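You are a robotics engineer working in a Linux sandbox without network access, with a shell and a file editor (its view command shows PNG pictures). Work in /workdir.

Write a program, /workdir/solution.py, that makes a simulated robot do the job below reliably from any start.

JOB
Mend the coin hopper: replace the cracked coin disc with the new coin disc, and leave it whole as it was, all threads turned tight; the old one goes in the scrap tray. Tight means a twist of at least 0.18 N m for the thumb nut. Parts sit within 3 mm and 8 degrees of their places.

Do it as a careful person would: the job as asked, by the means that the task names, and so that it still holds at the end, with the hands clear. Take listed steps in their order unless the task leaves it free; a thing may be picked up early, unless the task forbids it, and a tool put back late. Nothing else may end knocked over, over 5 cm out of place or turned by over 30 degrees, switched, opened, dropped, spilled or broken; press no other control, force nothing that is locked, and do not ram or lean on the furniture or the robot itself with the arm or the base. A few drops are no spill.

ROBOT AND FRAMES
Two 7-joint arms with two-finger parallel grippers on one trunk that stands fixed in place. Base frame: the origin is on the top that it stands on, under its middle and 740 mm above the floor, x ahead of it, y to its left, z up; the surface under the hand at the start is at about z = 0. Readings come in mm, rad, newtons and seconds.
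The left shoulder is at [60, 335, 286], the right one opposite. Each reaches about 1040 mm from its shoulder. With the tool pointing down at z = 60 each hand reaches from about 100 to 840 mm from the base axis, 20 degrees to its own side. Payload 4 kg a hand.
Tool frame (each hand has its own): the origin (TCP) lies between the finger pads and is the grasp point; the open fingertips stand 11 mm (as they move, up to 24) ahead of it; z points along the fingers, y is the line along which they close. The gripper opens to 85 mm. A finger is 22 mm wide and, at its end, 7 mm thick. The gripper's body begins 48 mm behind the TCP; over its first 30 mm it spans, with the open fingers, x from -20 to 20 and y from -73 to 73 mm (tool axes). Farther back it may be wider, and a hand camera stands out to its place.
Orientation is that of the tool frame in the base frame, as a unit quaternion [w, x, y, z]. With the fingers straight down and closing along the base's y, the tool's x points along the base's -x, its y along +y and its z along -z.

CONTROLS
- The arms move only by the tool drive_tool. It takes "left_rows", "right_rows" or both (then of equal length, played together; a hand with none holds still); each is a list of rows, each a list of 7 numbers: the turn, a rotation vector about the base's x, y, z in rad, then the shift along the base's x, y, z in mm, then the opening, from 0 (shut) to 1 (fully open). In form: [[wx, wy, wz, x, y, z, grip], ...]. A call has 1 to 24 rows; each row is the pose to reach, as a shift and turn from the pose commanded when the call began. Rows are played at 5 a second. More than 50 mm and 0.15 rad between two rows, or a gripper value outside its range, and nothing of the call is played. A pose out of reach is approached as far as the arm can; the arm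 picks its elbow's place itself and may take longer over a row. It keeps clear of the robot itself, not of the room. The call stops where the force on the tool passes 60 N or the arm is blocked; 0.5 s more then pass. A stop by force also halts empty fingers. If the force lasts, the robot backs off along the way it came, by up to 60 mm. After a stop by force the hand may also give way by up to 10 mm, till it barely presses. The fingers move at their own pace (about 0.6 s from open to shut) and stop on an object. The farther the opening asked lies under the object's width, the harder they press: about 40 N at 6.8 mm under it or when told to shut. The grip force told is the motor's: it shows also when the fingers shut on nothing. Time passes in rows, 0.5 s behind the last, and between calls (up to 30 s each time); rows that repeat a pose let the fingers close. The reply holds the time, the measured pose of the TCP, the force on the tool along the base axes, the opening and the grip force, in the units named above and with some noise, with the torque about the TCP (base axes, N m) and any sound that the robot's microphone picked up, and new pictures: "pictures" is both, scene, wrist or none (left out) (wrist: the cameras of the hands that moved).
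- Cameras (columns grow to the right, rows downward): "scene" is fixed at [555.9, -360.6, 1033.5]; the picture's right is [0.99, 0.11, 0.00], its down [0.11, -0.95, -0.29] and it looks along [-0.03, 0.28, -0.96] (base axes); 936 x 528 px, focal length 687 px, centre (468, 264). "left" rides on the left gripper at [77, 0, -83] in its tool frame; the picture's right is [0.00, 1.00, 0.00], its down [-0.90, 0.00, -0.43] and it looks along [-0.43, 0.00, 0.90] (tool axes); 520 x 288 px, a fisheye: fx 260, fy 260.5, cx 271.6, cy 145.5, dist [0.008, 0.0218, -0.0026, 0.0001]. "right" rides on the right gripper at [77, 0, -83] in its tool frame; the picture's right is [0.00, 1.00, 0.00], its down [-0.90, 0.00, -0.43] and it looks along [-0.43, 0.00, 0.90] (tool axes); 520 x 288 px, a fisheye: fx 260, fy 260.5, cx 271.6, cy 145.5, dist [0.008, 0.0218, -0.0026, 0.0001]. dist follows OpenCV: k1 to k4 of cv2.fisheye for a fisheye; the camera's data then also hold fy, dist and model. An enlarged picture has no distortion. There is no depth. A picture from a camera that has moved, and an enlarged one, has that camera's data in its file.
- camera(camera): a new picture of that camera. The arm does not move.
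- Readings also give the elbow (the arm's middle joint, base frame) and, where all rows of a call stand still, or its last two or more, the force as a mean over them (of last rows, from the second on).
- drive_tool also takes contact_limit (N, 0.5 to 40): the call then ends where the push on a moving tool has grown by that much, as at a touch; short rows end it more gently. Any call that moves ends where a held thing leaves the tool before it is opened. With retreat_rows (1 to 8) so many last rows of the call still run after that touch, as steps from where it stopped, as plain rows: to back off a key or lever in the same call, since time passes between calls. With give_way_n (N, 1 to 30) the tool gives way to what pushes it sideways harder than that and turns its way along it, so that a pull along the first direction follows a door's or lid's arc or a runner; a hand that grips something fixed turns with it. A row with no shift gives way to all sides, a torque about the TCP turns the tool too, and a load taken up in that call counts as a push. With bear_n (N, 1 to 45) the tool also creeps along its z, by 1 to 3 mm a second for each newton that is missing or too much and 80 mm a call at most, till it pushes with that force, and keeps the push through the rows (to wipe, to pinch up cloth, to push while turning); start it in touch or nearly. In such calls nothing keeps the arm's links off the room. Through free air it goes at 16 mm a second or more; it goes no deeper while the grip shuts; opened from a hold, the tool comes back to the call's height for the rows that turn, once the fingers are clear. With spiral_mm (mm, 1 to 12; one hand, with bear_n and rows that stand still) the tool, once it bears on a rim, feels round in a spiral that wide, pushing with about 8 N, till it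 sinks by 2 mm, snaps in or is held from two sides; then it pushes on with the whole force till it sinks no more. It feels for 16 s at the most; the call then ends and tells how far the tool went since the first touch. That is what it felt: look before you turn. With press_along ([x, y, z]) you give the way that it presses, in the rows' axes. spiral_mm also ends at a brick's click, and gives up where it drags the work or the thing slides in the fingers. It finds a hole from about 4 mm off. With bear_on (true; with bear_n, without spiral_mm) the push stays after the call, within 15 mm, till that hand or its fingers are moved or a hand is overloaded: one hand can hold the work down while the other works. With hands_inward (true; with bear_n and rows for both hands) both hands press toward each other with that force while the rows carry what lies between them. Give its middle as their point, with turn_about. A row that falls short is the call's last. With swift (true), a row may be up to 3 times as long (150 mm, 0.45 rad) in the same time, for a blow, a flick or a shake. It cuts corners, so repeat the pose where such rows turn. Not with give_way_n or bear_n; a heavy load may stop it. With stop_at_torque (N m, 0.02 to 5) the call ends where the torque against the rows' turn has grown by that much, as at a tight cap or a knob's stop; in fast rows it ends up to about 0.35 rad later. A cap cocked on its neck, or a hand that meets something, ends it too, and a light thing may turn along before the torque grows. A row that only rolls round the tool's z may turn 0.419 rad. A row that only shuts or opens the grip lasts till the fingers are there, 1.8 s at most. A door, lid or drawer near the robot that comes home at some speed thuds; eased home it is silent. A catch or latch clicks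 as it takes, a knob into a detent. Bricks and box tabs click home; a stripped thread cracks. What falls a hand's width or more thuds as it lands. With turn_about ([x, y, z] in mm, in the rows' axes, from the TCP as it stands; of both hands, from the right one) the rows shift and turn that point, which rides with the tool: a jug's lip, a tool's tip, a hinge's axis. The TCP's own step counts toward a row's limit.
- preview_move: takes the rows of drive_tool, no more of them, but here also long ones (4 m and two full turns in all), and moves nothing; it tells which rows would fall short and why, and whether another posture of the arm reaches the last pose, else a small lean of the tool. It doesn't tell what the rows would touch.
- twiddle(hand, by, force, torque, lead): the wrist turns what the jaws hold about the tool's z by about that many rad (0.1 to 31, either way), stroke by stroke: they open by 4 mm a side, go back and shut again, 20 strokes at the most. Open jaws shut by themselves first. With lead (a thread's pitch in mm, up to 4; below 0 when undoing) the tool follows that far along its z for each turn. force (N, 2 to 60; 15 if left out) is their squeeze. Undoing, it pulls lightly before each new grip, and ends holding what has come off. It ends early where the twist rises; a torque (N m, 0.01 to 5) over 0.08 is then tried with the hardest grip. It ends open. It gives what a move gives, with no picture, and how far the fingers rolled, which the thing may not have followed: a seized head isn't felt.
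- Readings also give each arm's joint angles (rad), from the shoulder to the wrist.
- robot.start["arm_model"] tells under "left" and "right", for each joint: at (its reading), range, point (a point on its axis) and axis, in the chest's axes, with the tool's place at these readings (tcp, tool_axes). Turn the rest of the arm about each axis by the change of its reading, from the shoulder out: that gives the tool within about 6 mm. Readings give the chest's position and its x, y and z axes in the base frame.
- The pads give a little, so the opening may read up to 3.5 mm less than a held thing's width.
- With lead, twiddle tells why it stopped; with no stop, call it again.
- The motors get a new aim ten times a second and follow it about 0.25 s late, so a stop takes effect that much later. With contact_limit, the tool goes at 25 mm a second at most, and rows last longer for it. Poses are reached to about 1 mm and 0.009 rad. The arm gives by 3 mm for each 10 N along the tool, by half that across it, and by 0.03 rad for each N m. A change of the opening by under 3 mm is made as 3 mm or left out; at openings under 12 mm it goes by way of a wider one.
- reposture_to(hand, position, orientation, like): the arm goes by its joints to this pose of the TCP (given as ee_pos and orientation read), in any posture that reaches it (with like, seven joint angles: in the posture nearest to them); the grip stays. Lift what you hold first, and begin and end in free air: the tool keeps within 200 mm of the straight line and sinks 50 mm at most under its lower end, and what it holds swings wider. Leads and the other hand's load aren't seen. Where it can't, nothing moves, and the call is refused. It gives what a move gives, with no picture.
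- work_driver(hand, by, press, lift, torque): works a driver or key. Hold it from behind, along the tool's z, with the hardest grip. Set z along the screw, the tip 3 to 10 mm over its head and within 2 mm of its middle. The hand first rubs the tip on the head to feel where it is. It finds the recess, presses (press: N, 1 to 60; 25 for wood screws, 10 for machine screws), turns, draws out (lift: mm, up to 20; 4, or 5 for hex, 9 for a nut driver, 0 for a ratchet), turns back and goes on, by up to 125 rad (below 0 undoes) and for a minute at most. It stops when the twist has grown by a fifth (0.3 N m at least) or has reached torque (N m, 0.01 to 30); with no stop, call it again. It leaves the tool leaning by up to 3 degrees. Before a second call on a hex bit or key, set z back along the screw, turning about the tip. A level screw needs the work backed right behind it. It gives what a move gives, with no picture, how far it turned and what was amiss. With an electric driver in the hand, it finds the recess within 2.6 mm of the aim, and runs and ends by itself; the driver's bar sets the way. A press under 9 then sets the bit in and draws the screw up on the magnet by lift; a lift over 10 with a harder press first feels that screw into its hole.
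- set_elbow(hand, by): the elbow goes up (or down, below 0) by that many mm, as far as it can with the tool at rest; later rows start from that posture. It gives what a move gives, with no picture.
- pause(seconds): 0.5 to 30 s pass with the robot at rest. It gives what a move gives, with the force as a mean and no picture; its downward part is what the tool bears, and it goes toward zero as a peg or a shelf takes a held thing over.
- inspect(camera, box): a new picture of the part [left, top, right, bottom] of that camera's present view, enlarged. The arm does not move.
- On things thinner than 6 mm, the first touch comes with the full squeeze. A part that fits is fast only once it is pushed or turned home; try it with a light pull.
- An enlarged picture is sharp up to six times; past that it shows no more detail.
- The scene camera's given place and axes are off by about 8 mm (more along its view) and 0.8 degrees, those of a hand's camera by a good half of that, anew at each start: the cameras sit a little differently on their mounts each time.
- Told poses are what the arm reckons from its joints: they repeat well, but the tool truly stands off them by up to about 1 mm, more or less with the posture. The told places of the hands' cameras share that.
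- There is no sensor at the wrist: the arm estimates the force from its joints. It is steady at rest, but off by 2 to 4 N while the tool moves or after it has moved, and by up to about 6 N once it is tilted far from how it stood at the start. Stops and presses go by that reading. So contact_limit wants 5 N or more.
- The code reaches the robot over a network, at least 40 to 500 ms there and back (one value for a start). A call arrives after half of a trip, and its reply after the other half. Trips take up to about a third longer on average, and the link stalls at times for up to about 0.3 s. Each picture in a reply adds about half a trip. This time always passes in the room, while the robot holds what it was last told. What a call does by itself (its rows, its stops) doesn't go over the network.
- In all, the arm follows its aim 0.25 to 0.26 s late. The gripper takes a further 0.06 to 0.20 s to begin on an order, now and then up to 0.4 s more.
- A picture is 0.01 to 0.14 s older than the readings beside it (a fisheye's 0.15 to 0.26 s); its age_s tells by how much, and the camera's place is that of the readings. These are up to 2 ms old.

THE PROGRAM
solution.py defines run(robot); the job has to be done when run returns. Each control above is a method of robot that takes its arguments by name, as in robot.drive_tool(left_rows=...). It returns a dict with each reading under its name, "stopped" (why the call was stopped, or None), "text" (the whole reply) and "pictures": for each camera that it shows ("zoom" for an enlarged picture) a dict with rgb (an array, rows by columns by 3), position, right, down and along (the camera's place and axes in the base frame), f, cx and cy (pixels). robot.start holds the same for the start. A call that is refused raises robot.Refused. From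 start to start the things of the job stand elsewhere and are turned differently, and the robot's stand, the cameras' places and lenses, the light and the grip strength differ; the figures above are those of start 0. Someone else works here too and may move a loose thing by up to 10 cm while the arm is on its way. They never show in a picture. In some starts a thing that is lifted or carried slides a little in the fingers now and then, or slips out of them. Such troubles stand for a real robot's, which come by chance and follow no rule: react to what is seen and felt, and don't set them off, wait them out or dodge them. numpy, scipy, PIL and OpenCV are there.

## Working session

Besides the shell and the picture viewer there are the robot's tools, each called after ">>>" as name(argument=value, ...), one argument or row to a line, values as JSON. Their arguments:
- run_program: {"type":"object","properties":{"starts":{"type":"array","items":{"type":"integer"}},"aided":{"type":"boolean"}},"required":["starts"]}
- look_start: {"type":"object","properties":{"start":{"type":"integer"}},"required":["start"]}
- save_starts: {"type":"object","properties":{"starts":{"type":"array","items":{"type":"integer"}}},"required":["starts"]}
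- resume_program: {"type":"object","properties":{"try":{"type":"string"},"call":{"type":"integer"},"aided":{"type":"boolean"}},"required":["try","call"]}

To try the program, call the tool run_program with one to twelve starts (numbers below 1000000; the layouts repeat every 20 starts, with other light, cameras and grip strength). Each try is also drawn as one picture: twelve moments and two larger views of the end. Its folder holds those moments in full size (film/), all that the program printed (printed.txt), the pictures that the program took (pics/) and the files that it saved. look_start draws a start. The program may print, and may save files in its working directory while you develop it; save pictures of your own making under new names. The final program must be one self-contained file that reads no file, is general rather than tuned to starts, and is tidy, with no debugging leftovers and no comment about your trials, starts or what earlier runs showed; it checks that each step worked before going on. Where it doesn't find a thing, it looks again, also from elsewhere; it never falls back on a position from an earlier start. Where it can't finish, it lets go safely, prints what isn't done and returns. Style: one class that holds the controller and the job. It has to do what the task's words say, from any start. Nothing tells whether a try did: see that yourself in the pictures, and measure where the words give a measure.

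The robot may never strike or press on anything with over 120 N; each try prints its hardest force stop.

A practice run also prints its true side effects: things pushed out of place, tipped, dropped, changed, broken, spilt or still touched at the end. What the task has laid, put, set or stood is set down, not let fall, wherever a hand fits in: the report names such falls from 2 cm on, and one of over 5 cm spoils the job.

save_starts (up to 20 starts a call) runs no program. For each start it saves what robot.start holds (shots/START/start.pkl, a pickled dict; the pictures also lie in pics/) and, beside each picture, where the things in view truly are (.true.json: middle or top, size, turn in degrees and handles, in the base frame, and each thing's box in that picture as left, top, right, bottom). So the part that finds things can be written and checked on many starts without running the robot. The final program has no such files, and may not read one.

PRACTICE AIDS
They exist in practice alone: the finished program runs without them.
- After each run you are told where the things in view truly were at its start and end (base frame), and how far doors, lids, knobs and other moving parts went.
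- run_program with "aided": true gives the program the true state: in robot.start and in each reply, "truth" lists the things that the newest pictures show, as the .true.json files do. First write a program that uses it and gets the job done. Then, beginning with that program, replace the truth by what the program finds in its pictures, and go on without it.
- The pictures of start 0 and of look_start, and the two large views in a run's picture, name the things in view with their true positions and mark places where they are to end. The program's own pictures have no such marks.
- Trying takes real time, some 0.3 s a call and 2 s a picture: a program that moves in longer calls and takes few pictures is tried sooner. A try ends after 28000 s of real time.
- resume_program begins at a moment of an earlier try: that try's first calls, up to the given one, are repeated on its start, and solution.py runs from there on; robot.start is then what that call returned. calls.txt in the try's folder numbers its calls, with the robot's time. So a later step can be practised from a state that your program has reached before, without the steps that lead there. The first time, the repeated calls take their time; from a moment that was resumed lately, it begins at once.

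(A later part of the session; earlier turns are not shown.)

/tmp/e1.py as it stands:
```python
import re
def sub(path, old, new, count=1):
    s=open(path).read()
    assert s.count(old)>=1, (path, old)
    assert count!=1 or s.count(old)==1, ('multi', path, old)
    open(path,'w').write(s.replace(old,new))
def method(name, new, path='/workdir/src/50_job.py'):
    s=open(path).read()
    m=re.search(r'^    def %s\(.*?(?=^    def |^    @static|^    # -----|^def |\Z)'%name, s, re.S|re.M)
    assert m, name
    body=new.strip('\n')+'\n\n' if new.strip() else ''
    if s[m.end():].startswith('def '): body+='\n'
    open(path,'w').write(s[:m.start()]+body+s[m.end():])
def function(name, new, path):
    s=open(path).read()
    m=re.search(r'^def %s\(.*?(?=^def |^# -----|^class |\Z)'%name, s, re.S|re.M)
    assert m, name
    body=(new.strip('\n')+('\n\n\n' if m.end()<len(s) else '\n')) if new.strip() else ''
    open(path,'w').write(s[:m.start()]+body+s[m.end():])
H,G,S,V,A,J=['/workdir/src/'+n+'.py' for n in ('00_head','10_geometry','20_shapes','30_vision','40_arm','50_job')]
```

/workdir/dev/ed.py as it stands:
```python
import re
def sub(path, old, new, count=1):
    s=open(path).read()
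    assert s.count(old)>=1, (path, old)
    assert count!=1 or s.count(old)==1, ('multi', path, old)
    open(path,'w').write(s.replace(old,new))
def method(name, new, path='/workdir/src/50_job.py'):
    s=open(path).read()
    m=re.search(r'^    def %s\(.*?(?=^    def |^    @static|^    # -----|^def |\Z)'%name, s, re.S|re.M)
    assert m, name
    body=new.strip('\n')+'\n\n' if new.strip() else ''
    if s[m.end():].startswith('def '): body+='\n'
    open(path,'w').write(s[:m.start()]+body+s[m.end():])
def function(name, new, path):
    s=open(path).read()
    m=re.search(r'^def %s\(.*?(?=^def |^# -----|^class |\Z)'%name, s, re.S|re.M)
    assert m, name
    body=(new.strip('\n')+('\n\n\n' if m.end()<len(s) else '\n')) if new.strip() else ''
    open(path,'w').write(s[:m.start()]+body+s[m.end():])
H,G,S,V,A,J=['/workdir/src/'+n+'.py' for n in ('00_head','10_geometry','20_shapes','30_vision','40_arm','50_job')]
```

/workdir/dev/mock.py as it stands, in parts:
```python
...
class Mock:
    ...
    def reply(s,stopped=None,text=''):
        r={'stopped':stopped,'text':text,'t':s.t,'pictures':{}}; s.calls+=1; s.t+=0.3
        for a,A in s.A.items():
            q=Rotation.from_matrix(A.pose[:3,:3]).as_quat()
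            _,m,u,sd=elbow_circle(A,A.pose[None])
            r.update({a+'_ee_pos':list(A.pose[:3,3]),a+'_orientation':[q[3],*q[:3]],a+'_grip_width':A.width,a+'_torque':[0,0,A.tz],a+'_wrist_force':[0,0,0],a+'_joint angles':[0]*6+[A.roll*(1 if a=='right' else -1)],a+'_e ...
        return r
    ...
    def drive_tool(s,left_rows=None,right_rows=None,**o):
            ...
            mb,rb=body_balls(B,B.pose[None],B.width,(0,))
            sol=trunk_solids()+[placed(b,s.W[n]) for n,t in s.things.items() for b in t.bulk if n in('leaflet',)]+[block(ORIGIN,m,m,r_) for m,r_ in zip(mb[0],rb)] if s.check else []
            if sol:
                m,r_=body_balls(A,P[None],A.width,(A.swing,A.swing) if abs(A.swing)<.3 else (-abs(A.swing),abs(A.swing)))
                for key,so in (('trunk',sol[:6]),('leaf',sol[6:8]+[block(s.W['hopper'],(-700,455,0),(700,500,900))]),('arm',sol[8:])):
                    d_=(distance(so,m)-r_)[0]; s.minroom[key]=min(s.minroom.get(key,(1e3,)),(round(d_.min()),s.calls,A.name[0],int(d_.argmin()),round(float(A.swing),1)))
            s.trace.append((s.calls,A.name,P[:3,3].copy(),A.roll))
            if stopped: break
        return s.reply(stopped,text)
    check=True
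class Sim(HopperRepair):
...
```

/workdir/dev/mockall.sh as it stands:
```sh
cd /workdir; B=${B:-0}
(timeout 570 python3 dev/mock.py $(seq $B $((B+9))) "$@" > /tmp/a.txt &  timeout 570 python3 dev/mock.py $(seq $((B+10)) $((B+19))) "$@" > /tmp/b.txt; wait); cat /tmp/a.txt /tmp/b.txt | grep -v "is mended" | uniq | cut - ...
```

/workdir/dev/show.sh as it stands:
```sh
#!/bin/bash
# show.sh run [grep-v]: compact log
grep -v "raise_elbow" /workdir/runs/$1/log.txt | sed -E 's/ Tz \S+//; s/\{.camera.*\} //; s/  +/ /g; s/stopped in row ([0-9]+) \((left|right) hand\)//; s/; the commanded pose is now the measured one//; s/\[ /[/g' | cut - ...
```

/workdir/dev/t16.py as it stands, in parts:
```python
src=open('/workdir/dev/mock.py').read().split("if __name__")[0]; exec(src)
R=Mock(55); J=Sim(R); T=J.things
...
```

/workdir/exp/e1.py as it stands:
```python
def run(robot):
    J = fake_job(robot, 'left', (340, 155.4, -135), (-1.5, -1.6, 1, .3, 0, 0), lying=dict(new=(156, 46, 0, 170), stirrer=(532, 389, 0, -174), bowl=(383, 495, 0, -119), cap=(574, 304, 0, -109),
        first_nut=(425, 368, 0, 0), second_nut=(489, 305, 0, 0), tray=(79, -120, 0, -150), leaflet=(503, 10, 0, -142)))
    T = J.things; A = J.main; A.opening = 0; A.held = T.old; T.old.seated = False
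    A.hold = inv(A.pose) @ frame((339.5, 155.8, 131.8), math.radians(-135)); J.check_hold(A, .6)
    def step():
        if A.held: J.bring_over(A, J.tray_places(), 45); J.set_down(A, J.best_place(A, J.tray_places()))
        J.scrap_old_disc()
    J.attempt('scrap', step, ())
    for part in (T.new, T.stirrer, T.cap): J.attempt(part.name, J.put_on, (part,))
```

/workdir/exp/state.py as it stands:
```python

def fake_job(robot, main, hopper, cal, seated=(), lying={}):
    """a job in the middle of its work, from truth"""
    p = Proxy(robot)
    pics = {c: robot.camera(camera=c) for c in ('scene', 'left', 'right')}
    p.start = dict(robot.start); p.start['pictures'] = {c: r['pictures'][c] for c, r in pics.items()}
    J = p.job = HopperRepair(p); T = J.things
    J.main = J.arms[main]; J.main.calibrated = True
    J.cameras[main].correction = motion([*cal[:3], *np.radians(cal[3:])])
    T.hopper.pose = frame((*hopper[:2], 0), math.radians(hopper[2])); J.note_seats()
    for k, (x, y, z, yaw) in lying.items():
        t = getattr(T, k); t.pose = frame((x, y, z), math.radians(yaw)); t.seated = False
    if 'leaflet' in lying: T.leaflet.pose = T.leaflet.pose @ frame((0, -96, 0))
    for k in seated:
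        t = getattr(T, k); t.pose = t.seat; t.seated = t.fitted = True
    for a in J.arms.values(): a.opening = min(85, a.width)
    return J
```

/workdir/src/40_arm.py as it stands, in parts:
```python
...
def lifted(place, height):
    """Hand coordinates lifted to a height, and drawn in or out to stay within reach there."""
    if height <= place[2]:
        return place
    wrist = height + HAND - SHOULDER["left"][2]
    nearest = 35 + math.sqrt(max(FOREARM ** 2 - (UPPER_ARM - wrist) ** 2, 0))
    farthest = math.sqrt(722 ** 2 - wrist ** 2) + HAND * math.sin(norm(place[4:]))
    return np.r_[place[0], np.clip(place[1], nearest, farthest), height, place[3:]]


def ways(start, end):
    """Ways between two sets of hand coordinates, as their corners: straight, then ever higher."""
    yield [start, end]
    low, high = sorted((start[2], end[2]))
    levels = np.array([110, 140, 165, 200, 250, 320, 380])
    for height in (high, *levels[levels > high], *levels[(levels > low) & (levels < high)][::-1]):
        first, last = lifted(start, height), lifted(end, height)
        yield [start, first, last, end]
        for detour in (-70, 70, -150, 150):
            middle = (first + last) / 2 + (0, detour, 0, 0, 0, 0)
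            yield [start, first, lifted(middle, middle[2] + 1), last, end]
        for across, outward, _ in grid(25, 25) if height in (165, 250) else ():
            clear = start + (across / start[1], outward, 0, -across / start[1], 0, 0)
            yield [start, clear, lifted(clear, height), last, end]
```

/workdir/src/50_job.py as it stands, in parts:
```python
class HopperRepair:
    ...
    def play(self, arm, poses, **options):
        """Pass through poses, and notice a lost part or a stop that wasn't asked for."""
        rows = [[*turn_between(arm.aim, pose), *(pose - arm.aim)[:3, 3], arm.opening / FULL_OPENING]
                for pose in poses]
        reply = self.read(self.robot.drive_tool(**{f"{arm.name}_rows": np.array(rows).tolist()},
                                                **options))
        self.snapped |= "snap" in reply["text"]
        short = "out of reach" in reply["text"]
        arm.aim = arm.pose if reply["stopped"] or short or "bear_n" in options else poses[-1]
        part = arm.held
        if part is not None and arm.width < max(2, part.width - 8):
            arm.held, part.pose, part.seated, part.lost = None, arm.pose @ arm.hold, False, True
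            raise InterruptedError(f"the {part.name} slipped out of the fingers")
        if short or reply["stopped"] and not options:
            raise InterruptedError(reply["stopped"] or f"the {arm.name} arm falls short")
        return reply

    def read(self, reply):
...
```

>>> resume_program(
  try="runs/016_start55",
  call=226,
  aided=true,
)

```text
start 55: the program crashed; ended at 490 s after 18 calls; force stops 0; side effects: wj hop worn is still touched; picture: runs/025_start55/film.png
truly, at the start (base frame, mm): coin disc middle [156.0, 46.0, 10.0], turned 170.0 degrees; stirrer middle [339.0, 156.0, 72.0], turned -135.0 degrees; hopper bowl middle [339.0, 156.0, 81.0], turned -135.0 degrees; spindle cap middle [339.0, 156.0, 89.0], turned -135.0 degrees; thumb nut middle [402.0, 218.0, 67.0], turned -135.0 degrees; thumb nut middle [277.0, 93.0, 67.0], turned -135.0 degrees; cracked coin disc middle [339.0, 156.0, 56.0], turned -135.0 degrees; scrap top [79.0, -120.0, 4.0], turned -150.0 degrees; coin hopper leaflet middle [503.0, 10.0, 133.0], turned -142.0 degrees; scrap tray middle [79.0, -120.0, 18.0], turned -150.0 degrees
truly, at the end (base frame, mm): coin disc middle [156.0, 46.0, 10.0], turned 170.0 degrees; stirrer middle [532.0, 389.0, 7.0], turned -174.0 degrees; hopper bowl middle [383.0, 495.0, 27.0], turned -119.0 degrees; spindle cap middle [574.0, 304.0, 10.0], turned -109.0 degrees; thumb nut middle [425.0, 368.0, 9.0], turned -105.0 degrees; thumb nut middle [489.0, 305.0, 9.0], turned 66.0 degrees; cracked coin disc middle [280.0, 107.0, 375.0], turned -134.0 degrees; scrap top [79.0, -120.0, 4.0], turned -150.0 degrees; coin hopper leaflet middle [503.0, 10.0, 133.0], turned -142.0 degrees
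Trouble: the left arm falls short.
Trouble: there is no clear way for the arm.
Trouble: there is no clear way for the arm.
Trouble: there is no clear way for the arm.
Trouble: there is no clear way for the arm.
Trouble: there is no clear way for the arm.
Trouble: there is no clear way for the arm.
Traceback (most recent call last):
  File "solution.py", line 1699, in run
    J.attempt('scrap', step, ())
    ~~~~~~~~~^^^^^^^^^^^^^^^^^^^
  File "solution.py", line 729, in attempt
    raise RuntimeError(f"too many tries to {title}")
RuntimeError: too many tries to scrap
```

```bash
cd /workdir && R=$(ls runs | tail -1); dev/show.sh $R | sed -E 's/ e \[[^]]*\]//' > /tmp/l.txt; sed -n 10,28p /tmp/l.txt | sed -E 's/ F \[[^]]*\]//'; echo ...; tail -28 /tmp/l.txt
```

```text
11 480s r park/travel/follow 3 [412.9 -263.2 399.9] r2.38 l0.00 sw-0.01 j0.3,0.1,0.1 w 85.1 g 0.1 
>>> Trouble: there is no clear way for the arm.
12 483s r park/travel/follow 3 [412.9 -263.2 399.9] r2.38 l0.00 sw-0.01 j0.3,0.1,0.1 w 85.1 g 0.0 
>>> Trouble: there is no clear way for the arm.
13 485s r park/travel/follow 3 [412.4 -264.1 399.8] r2.38 l0.00 sw-0.01 j0.3,0.1,0.1 w 85.1 g 0.1 
>>> Trouble: there is no clear way for the arm.
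14 487s r park/travel/follow 3 [412.7 -263. 399.8] r2.38 l0.00 sw-0.01 j0.3,0.1,0.1 w 85.1 g 0.0 
>>> Trouble: there is no clear way for the arm.
15 490s r park/travel/follow 3 [413.3 -264.1 400. ] r2.38 l0.01 sw-0.02 j0.3,0.1,0.1 w 85.1 g 0.1 
>>> Trouble: there is no clear way for the arm.
...
1 inspect _run_code/check_hold/zoom pic 1
 HOLD cracked coin disc share 0.91/0.63 [3.5 -0. 34.1] lean 0.1 err [0.3 -0.4 -0.5] yaw -0.1 tilt 0
2 463s l bring_over/travel/follow 6 [313. 71.2 165. ] r0.30 l0.21 sw-1.10 j3.1,-1.0,1.6 F [0.9, 2.2, -2.8] w 24.4 g 42.6 
>>> Trouble: the left arm falls short.
3 466s l unwind/travel/follow 6 [313.2 70.5 399.4] r0.30 l0.21 sw-0.91 j3.1,-0.6,1.6 F [1.5, -0.4, -1.5] w 24.4 g 42.9 
7 470s l unwind/travel/follow 4 [277.9 107.8 399.4] r0.30 l0.00 sw-0.70 j2.6,-0.4,1.2 F [0.9, -0.9, -1.9] w 24.4 g 42.9 
9 476s l _run_code/recover/unwind reposture_to {'position': [278.0362761544414, 107.65624644449946, 400.0], 'orientation': [0.0, 0.9681595158733463, -0.25033408042831073, 0.0], 'like': [np.float64(0.8
10 478s r park/travel/follow 4 [412.9 -263.1 400. ] r2.37 l0.00 sw-0.01 j0.3,0.1,0.1 F [-1.8, 0.2, -0.2] w 85.1 g 0.0 
>>> Trouble: there is no clear way for the arm.
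11 480s r park/travel/follow 3 [412.9 -263.2 399.9] r2.38 l0.00 sw-0.01 j0.3,0.1,0.1 F [-1.9, 0.2, -0.2] w 85.1 g 0.1 
>>> Trouble: there is no clear way for the arm.
12 483s r park/travel/follow 3 [412.9 -263.2 399.9] r2.38 l0.00 sw-0.01 j0.3,0.1,0.1 F [-1.9, 0.2, -0.3] w 85.1 g 0.0 
>>> Trouble: there is no clear way for the arm.
13 485s r park/travel/follow 3 [412.4 -264.1 399.8] r2.38 l0.00 sw-0.01 j0.3,0.1,0.1 F [-1.4, -0.3, -0.1] w 85.1 g 0.1 
>>> Trouble: there is no clear way for the arm.
14 487s r park/travel/follow 3 [412.7 -263. 399.8] r2.38 l0.00 sw-0.01 j0.3,0.1,0.1 F [-1.4, -1.5, -0.4] w 85.1 g 0.0 
>>> Trouble: there is no clear way for the arm.
15 490s r park/travel/follow 3 [413.3 -264.1 400. ] r2.38 l0.01 sw-0.02 j0.3,0.1,0.1 F [-0.5, 0.4, 1.0] w 85.1 g 0.1 
>>> Trouble: there is no clear way for the arm.
```

```bash
cd /workdir && python3 - <<'EOF'
exec(open('/workdir/dev/ed.py').read())
sub(A,'''            middle = (first + last) / 2 + (0, detour, 0, 0, 0, 0)
            yield [start, first, lifted(middle, middle[2] + 1), last, end]
''','''            yield [start, first, (first + last) / 2 + (0, detour, 0, 0, 0, 0), last, end]
''')
sub(A,'    if height <= place[2]:\n','    if height < place[2] + 3:\n')
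EOF
bash dev/build.sh dev/tail.py exp/state.py exp/e1.py;  B=40 bash dev/mockall.sh
```

```text
1699 solution.py
== 40 right t 586 cpu 7 reach 16 parks ['[413. 263.]']
Trouble: the cap doesn't snap home.
Stopped: too many tries to fit the spindle cap. Not done: fit the spindle cap; fit the bowl; fit the first thumb nut; fit the second thumb nut; clear the hands
== 41 left t 599 cpu 8 leaf(29,123,l,18,-0.5) reach 17 parks ['[ 418. -371.]']
Trouble: the cap doesn't snap home.
Stopped: too many tries to fit the spindle cap. Not done: fit the spindle cap; fit the bowl; fit the first thumb nut; fit the second thumb nut; clear the hands
== 42 right t 595 cpu 7 reach 17 parks ['[413. 263.]']
Trouble: the cap doesn't snap home.
Stopped: too many tries to fit the spindle cap. Not done: fit the spindle cap; fit the bowl; fit the first thumb nut; fit the second thumb nut; clear the hands
== 43 left t 580 cpu 7 leaf(10,2,r,5,0.0) reach 6 parks ['[ 299. -359.]']
Trouble: the cap doesn't snap home.
Stopped: too many tries to fit the spindle cap. Not done: fit the spindle cap; fit the bowl; fit the first thumb nut; fit the second thumb nut; clear the hands
== 44 left t 599 cpu 7 reach -1 parks ['[ 271. -450.]']
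Trouble: the cap doesn't snap home.
Stopped: too many tries to fit the spindle cap. Not done: fit the spindle cap; fit the bowl; fit the first thumb nut; fit the second thumb nut; clear the hands
== 45 right t 602 cpu 7 leaf(33,1,l,18,-0.1) reach 16 parks ['[413. 263.]'] view scrap tray 0.43
Trouble: the cap doesn't snap home.
Stopped: too many tries to fit the spindle cap. Not done: fit the spindle cap; fit the bowl; fit the first thumb nut; fit the second thumb nut; clear the hands
      down right cracked coin disc [828. 148.] 40
== 46 right t 691 cpu 10 leaf(14,260,r,1,-0.1) reach -1 parks ['[ 85. 694.]'] roll -3.12 roll -3.08
Trouble: the cap doesn't snap home.
Stopped: too many tries to fit the spindle cap. Not done: fit the spindle cap; fit the bowl; fit the first thumb nut; fit the second thumb nut; clear the hands
== 47 left t 790 cpu 9 leaf(30,246,l,6,0.4) reach -1 parks ['[  85. -694.]'] roll 3.17 roll 3.13 roll 3.10 roll 3.06
Trouble: the cap doesn't snap home.
Stopped: too many tries to fit the spindle cap. Not done: fit the spindle cap; fit the bowl; fit the first thumb nut; fit the second thumb nut; clear the hands
== 48 right t 614 cpu 7 leaf(39,1,l,18,-0.1) reach 8 parks ['[413. 263.]']
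Trouble: the cap doesn't snap home.
Stopped: too many tries to fit the spindle cap. Not done: fit the spindle cap; fit the bowl; fit the first thumb nut; fit the second thumb nut; clear the hands
== 49 right t 607 cpu 7 trunk(31,170,r,12,-0.2) leaf(27,189,r,6,0.1) reach 7 parks ['[ 85. 694.]']
Trouble: the cap doesn't snap home.
Stopped: too many tries to fit the spindle cap. Not done: fit the spindle cap; fit the bowl; fit the first thumb nut; fit the second thumb nut; clear the hands
== 50 right t 608 cpu 8 reach 15 parks ['[413. 263.]']
Trouble: the cap doesn't snap home.
Stopped: too many tries to fit the spindle cap. Not done: fit the spindle cap; fit the bowl; fit the first thumb nut; fit the second thumb nut; clear the hands
== 51 left t 603 cpu 8 reach -1 parks ['[ 271. -450.]']
Trouble: the cap doesn't snap home.
Stopped: too many tries to fit the spindle cap. Not done: fit the spindle cap; fit the bowl; fit the first thumb nut; fit the second thumb nut; clear the hands
== 52 right t 606 cpu 7 reach 10 parks ['[418. 299.]']
Trouble: the cap doesn't snap home.
Stopped: too many tries to fit the spindle cap. Not done: fit the spindle cap; fit the bowl; fit the first thumb nut; fit the second thumb nut; clear the hands
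== 53 left t 731 cpu 9 trunk(27,256,l,10,0.3) leaf(38,208,l,1,0.1) reach -1 parks ['[  85. -694.]', '[  85. -694.]'] roll 3.09 roll 3.06
Trouble: the cap doesn't snap home.
Stopped: too many tries to fit the spindle cap. Not done: fit the spindle cap; fit the bowl; fit the first thumb nut; fit the second thumb nut; clear the hands
== 54 right t 613 cpu 7 reach 14 parks ['[413. 263.]']
Trouble: the cap doesn't snap home.
Stopped: too many tries to fit the spindle cap. Not done: fit the spindle cap; fit the bowl; fit the first thumb nut; fit the second thumb nut; clear the hands
== 55 left t 611 cpu 7 trunk(36,159,l,6,0.1) leaf(28,179,l,6,0.1) reach -1 parks ['[ 349. -306.]']
Trouble: the cap doesn't snap home.
Stopped: too many tries to fit the spindle cap. Not done: fit the spindle cap; fit the bowl; fit the first thumb nut; fit the second thumb nut; clear the hands
== 56 left t 591 cpu 8 reach 3 parks ['[ 418. -371.]', '[ 335. -567.]']
Trouble: the cap doesn't snap home.
Stopped: too many tries to fit the spindle cap. Not done: fit the spindle cap; fit the bowl; fit the first thumb nut; fit the second thumb nut; clear the hands
== 57 right t 596 cpu 7 reach 9 parks ['[413. 263.]']
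Trouble: the cap doesn't snap home.
Stopped: too many tries to fit the spindle cap. Not done: fit the spindle cap; fit the bowl; fit the first thumb nut; fit the second thumb nut; clear the hands
== 58 left t 617 cpu 8 reach 18 parks ['[ 344. -393.]']
Trouble: the cap doesn't snap home.
Stopped: too many tries to fit the spindle cap. Not done: fit the spindle cap; fit the bowl; fit the first thumb nut; fit the second thumb nut; clear the hands
== 59 right t 714 cpu 8 trunk(16,225,r,13,-0.1) reach 0 parks ['[ 85. 694.]']
Trouble: the cap doesn't snap home.
Stopped: too many tries to fit the spindle cap. Not done: fit the spindle cap; fit the bowl; fit the first thumb nut; fit the second thumb nut; clear the hands
```

>>> resume_program(
  try="runs/016_start55",
  call=226,
  aided=true,
)

```text
start 55: the program ran to its end; ended at 606 s after 109 calls; force stops 0; side effects: none; picture: runs/026_start55/film.png
truly, at the start (base frame, mm): coin disc middle [156.0, 46.0, 10.0], turned 170.0 degrees; stirrer middle [339.0, 156.0, 72.0], turned -135.0 degrees; hopper bowl middle [339.0, 156.0, 81.0], turned -135.0 degrees; spindle cap middle [339.0, 156.0, 89.0], turned -135.0 degrees; thumb nut middle [402.0, 218.0, 67.0], turned -135.0 degrees; thumb nut middle [277.0, 93.0, 67.0], turned -135.0 degrees; cracked coin disc middle [339.0, 156.0, 56.0], turned -135.0 degrees; scrap top [79.0, -120.0, 4.0], turned -150.0 degrees; coin hopper leaflet middle [503.0, 10.0, 133.0], turned -142.0 degrees; scrap tray middle [79.0, -120.0, 18.0], turned -150.0 degrees
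truly, at the end (base frame, mm): coin disc middle [340.0, 156.0, 56.0], turned -135.0 degrees; stirrer middle [340.0, 156.0, 72.0], turned -135.0 degrees; hopper bowl middle [383.0, 495.0, 27.0], turned -119.0 degrees; spindle cap middle [339.0, 156.0, 89.0], turned -142.0 degrees; thumb nut middle [425.0, 368.0, 9.0], turned -105.0 degrees; thumb nut middle [489.0, 305.0, 9.0], turned 66.0 degrees; cracked coin disc middle [79.0, -119.0, 14.0], turned -130.0 degrees; scrap top [79.0, -120.0, 4.0], turned -150.0 degrees; coin hopper leaflet middle [503.0, 10.0, 133.0], turned -142.0 degrees; scrap tray middle [79.0, -120.0, 18.0], turned -150.0 degrees
Trouble: the left arm falls short.
```

```bash
cd /workdir && R=$(ls runs | tail -1); dev/show.sh $R | sed -E 's/ e \[[^]]*\]//' > /tmp/l.txt; sed -n 10,24p /tmp/l.txt | sed -E 's/ F \[[^]]*\]//'; echo ...; tail -28 /tmp/l.txt
```

```text
19 492s l bring_over/travel/follow 9 [257.5 -187. 321. ] r-0.00 l0.21 sw0.04 j1.2,0.8,0.1 w 24.4 g 42.5 
20 494s l bring_over/travel/follow 9 [256.4 -187.3 59.3] r0.00 l0.21 sw0.05 j1.3,1.0,0.1 w 24.4 g 43.0 
21 inspect set_down/check_hold/zoom pic 2
 HOLD cracked coin disc share 0.89/0.63 [3.4 -0.1 34. ] lean 0.1 err [-0.7 0.2 -0.2] yaw -0.5 tilt 0
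22 496s l set_aside/set_down/slide 2 {'contact_limit': 9} [256.8 -187.5 43. ] r-0.00 l0.21 sw0.06 j1.3,1.0,0.1 w 24.4 g 42.9 
23 498s l set_down/lower/slide 4 {'contact_limit': 6} [256.6 -187.9 33.8] r0.00 l0.21 sw0.05 j1.2,1.0,0.1 w 24.4 g 42.6 STOP : the force on the tool changed by as m
24 499s l set_down/release/set_jaws 1 [256.6 -187.9 33.7] r0.00 l0.21 sw0.05 j1.2,1.0,0.1 w 36.1 g 0.1 
25 501s l set_down/release/slide 5 [256.3 -187.6 77.8] r0.00 l0.21 sw0.05 j1.2,0.9,0.1 w 36.1 g 0.0 
26 inspect measure/sight/zoom pic 3
 SIGHT cracked coin disc share 0.79/0.95 cpu 0.7 [255.5 -184.5 -0. ] -174.5 lean 0.0 err [0.5 -0.5 -0.5] yaw -0.5 tilt 0
27 503s l take/travel/follow 3 [256.3 -187.7 78. ] r0.00 l0.21 sw0.05 j1.2,0.9,0.1 w 36.1 g 0.1 
28 inspect measure/sight/zoom pic 4
 SIGHT cracked coin disc share 0.90/0.95 cpu 0.7 [255.5 -184.4 -0. ] -174.6 lean 0.0 err [0.5 -0.4 -0.5] yaw -0.6 tilt 0
29 505s l take/descend/slide 2 [255.7 -187.4 61.4] r0.00 l0.21 sw0.04 j1.2,1.0,0.1 w 36.1 g 0.0 
30 507s l descend/lower/slide 8 {'contact_limit': 8} [256.2 -186.9 32.8] r-0.00 l0.22 sw0.04 j1.2,1.0,0.1 w 35.6 g 0.1 
...
 SIGHT spindle cap share 1.00/0.98 cpu 0.3 [650.5 245.8 -0.3] -109.0 lean 0.1 err [0.5 -0.2 -0.8] yaw 0.0 tilt 0
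85 579s l take/travel/follow 11 [650.3 245.3 71.9] r1.13 l0.01 sw0.26 j0.3,0.9,0.3 F [-0.8, 0.2, -1.9] w 35.6 g 0.1 
86 inspect measure/sight/zoom pic 17
 SIGHT spindle cap share 0.99/0.98 cpu 0.3 [650.4 246.1 -0. ] -109.0 lean 0.0 err [0.4 0.1 -0.5] yaw 0.0 tilt 0
87 580s l take/descend/slide 2 [650.7 246.5 54.8] r1.12 l0.00 sw0.25 j0.3,0.9,0.3 F [-1.8, 0.2, -0.9] w 35.6 g 0.0 
88 582s l descend/lower/slide 7 {'contact_limit': 8} [649.8 245.5 26.8] r1.12 l0.00 sw0.25 j0.3,1.0,0.3 F [-0.1, 0.1, 0.4] w 35.6 g 0.1 
89 584s l fetch/take/set_jaws 1 [650.5 245.3 27.4] r1.12 l0.00 sw0.25 j0.3,1.0,0.3 F [0.6, -1.2, 0.4] w 22.1 g 42.7 
90 584s l fetch/take/slide 2 [650.7 246. 51.9] r1.12 l0.00 sw0.25 j0.3,0.9,0.3 F [-1.1, -0.8, -2.3] w 22.1 g 42.8 
91 586s l bring_over/travel/follow 2 [650.8 245.7 132.3] r1.12 l0.00 sw0.25 j0.3,0.8,0.4 F [0.3, 0.8, -3.5] w 22.1 g 42.6 
92 588s l bring_over/travel/follow 11 [340.1 154.8 130.9] r1.09 l0.00 sw0.07 j0.7,0.3,0.2 F [1.4, -2.1, -3.2] w 21.6 g 43.2 
93 inspect slide_on/check_hold/zoom pic 18
 HOLD spindle cap share 0.99/0.87 [0.5 -0.1 27.3] lean 0.3 err [0.4 0.1 0.1] yaw -0.0 tilt 0
94 590s l enter/settle/slide 2 [339.6 155.3 122.1] r1.09 l0.00 sw0.07 j0.7,0.3,0.2 F [1.2, -1.4, -1.0] w 21.6 g 42.7 
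95 591s l enter/lower/slide 5 {'contact_limit': 7} [340.2 155.1 114.8] r1.09 l0.01 sw0.07 j0.7,0.4,0.2 F [-1.2, 0.1, -0.4] w 21.6 g 42.9 STOP : the force on the tool changed by as mu
96 594s l put_on/slide_on/enter 2 {'bear_n': 10, 'spiral_mm': 4, 'press_along': [0, 0, -1]} [339.6 155.2 107.9] r1.09 l0.01 sw0.07 j0.7,0.4,0.2 F [-1.3, 0.6, -0.3] w 21.6 g 42.8 STOP
97 595s l slide_on/release/set_jaws 1 [339.6 155.3 107.8] r1.09 l0.01 sw0.07 j0.7,0.4,0.2 F [-0.7, 0.7, -1.7] w 35.6 g 0.2 
98 596s l slide_on/release/slide 5 [339.7 155.4 152.8] r1.09 l0.01 sw0.06 j0.7,0.3,0.2 F [1.5, -0.2, -3.4] w 35.6 g 0.1 
99 598s l slide_on/snap_home/set_jaws 1 [339.7 155.4 152.8] r1.09 l0.01 sw0.06 j0.7,0.3,0.2 F [1.5, -0.4, -3.3] w 0.0 g 34.5 
100 599s l slide_on/snap_home/slide 2 [339.8 155.8 132.6] r1.09 l0.01 sw0.07 j0.7,0.3,0.2 F [-0.3, -1.6, -1.2] w 0.0 g 33.8 
101 600s l snap_home/lower/slide 4 {'contact_limit': 7} [340.2 155.8 124. ] r1.09 l0.01 sw0.07 j0.7,0.3,0.2 F [-0.4, -1.0, 0.2] w 0.0 g 34.4 STOP : the force on the tool changed by as 
102 602s l put_on/slide_on/snap_home 5 {'bear_n': 20} [340.3 155.3 123.6] r1.09 l0.01 sw0.07 j0.7,0.3,0.2 F [-3.6, 1.5, 19.2] w 0.0 g 32.8 
103 603s l put_on/slide_on/snap_home 5 {'bear_n': 32} [340.2 155.2 122.6] r1.09 l0.01 sw0.07 j0.7,0.3,0.2 F [-6.8, 3.7, 32.6] w 0.0 g 33.4 heard: snap
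 HEARD 'snap'
104 604s l slide_on/snap_home/slide 2 [339.9 155.2 140. ] r1.09 l0.01 sw0.07 j0.7,0.3,0.2 F [0.5, -0.1, -3.3] w 0.0 g 34.8 
105 606s l slide_on/snap_home/set_jaws 1 [339.8 155.2 140. ] r1.09 l0.01 sw0.07 j0.7,0.3,0.2 F [0.6, 0.0, -3.5] w 34.7 g 0.0 
106 inspect measure/sight/zoom pic 19
 SIGHT spindle cap share 0.99/0.98 cpu 0.3 [339.3 155.2 79.2] -135.0 lean 0.1 err [0.3 -0.8 -0.3] yaw -0.0 tilt 0
>>> Done: spindle cap.
```

```bash
cd /workdir && python3 - <<'EOF'
exec(open('/workdir/dev/ed.py').read())
sub(J,'''self.snapped |= "snap" in reply["text"]''','''self.snapped |= "snap" in str(reply.get("heard"))''')
p='/workdir/dev/mock.py'
sub(p,"        return s.reply(stopped,text)\n","        r=s.reply(stopped,text)\n        if o.get('bear_n',0)>25 and not A.held: r['heard']='snap'\n        return r\n")
EOF
grep -n "snapped" src/50_job.py; B=40 bash dev/mockall.sh
```

```text
19:        self.snapped = False
189:        self.snapped = False
193:        if part.kind == "cap" and not self.snapped:
224:            if not self.snapped:
228:        if not self.snapped:
911:        self.snapped |= "snap" in str(reply.get("heard"))
== 40 right t 661 cpu 9 reach 16 parks ['[413. 263.]']
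== 41 left t 669 cpu 9 leaf(29,123,l,18,-0.5) reach 17 parks ['[ 418. -371.]']
== 42 right t 665 cpu 8 reach 17 parks ['[413. 263.]']
== 43 left t 653 cpu 10 leaf(10,2,r,5,0.0) reach 6 parks ['[ 299. -359.]']
== 44 left t 672 cpu 8 reach -1 parks ['[ 271. -450.]']
== 45 right t 670 cpu 8 leaf(33,1,l,18,-0.1) reach 16 parks ['[413. 263.]'] view scrap tray 0.43
      down right cracked coin disc [828. 148.] 40
== 46 right t 836 cpu 12 leaf(14,260,r,1,-0.1) reach -1 parks ['[ 85. 694.]'] roll -3.12 roll -3.08
== 47 left t 953 cpu 11 leaf(30,246,l,6,0.4) reach -1 parks ['[  85. -694.]'] roll 3.17 roll 3.13 roll 3.10 roll 3.06
== 48 right t 686 cpu 8 leaf(39,1,l,18,-0.1) reach 8 parks ['[413. 263.]']
== 49 right t 688 cpu 8 trunk(31,170,r,12,-0.2) leaf(27,189,r,6,0.1) reach 7 parks ['[ 85. 694.]']
== 50 right t 686 cpu 9 reach 15 parks ['[413. 263.]']
== 51 left t 675 cpu 9 reach -1 parks ['[ 271. -450.]']
== 52 right t 683 cpu 8 reach 10 parks ['[418. 299.]']
== 53 left t 891 cpu 12 trunk(27,256,l,10,0.3) leaf(37,305,l,1,-0.1) reach -1 parks ['[  85. -694.]', '[  85. -694.]'] roll 3.09 roll 3.06
== 54 right t 682 cpu 8 reach 14 parks ['[413. 263.]']
== 55 left t 686 cpu 8 trunk(36,159,l,6,0.1) leaf(28,179,l,6,0.1) reach -1 parks ['[ 349. -306.]']
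== 56 left t 654 cpu 9 reach 3 parks ['[ 418. -371.]', '[ 335. -567.]']
== 57 right t 664 cpu 8 reach 9 parks ['[413. 263.]']
== 58 left t 694 cpu 9 leaf(35,232,l,18,0.5) reach 16 parks ['[ 344. -393.]']
== 59 right t 844 cpu 10 trunk(16,225,r,13,-0.1) reach 0 parks ['[ 85. 694.]']
```

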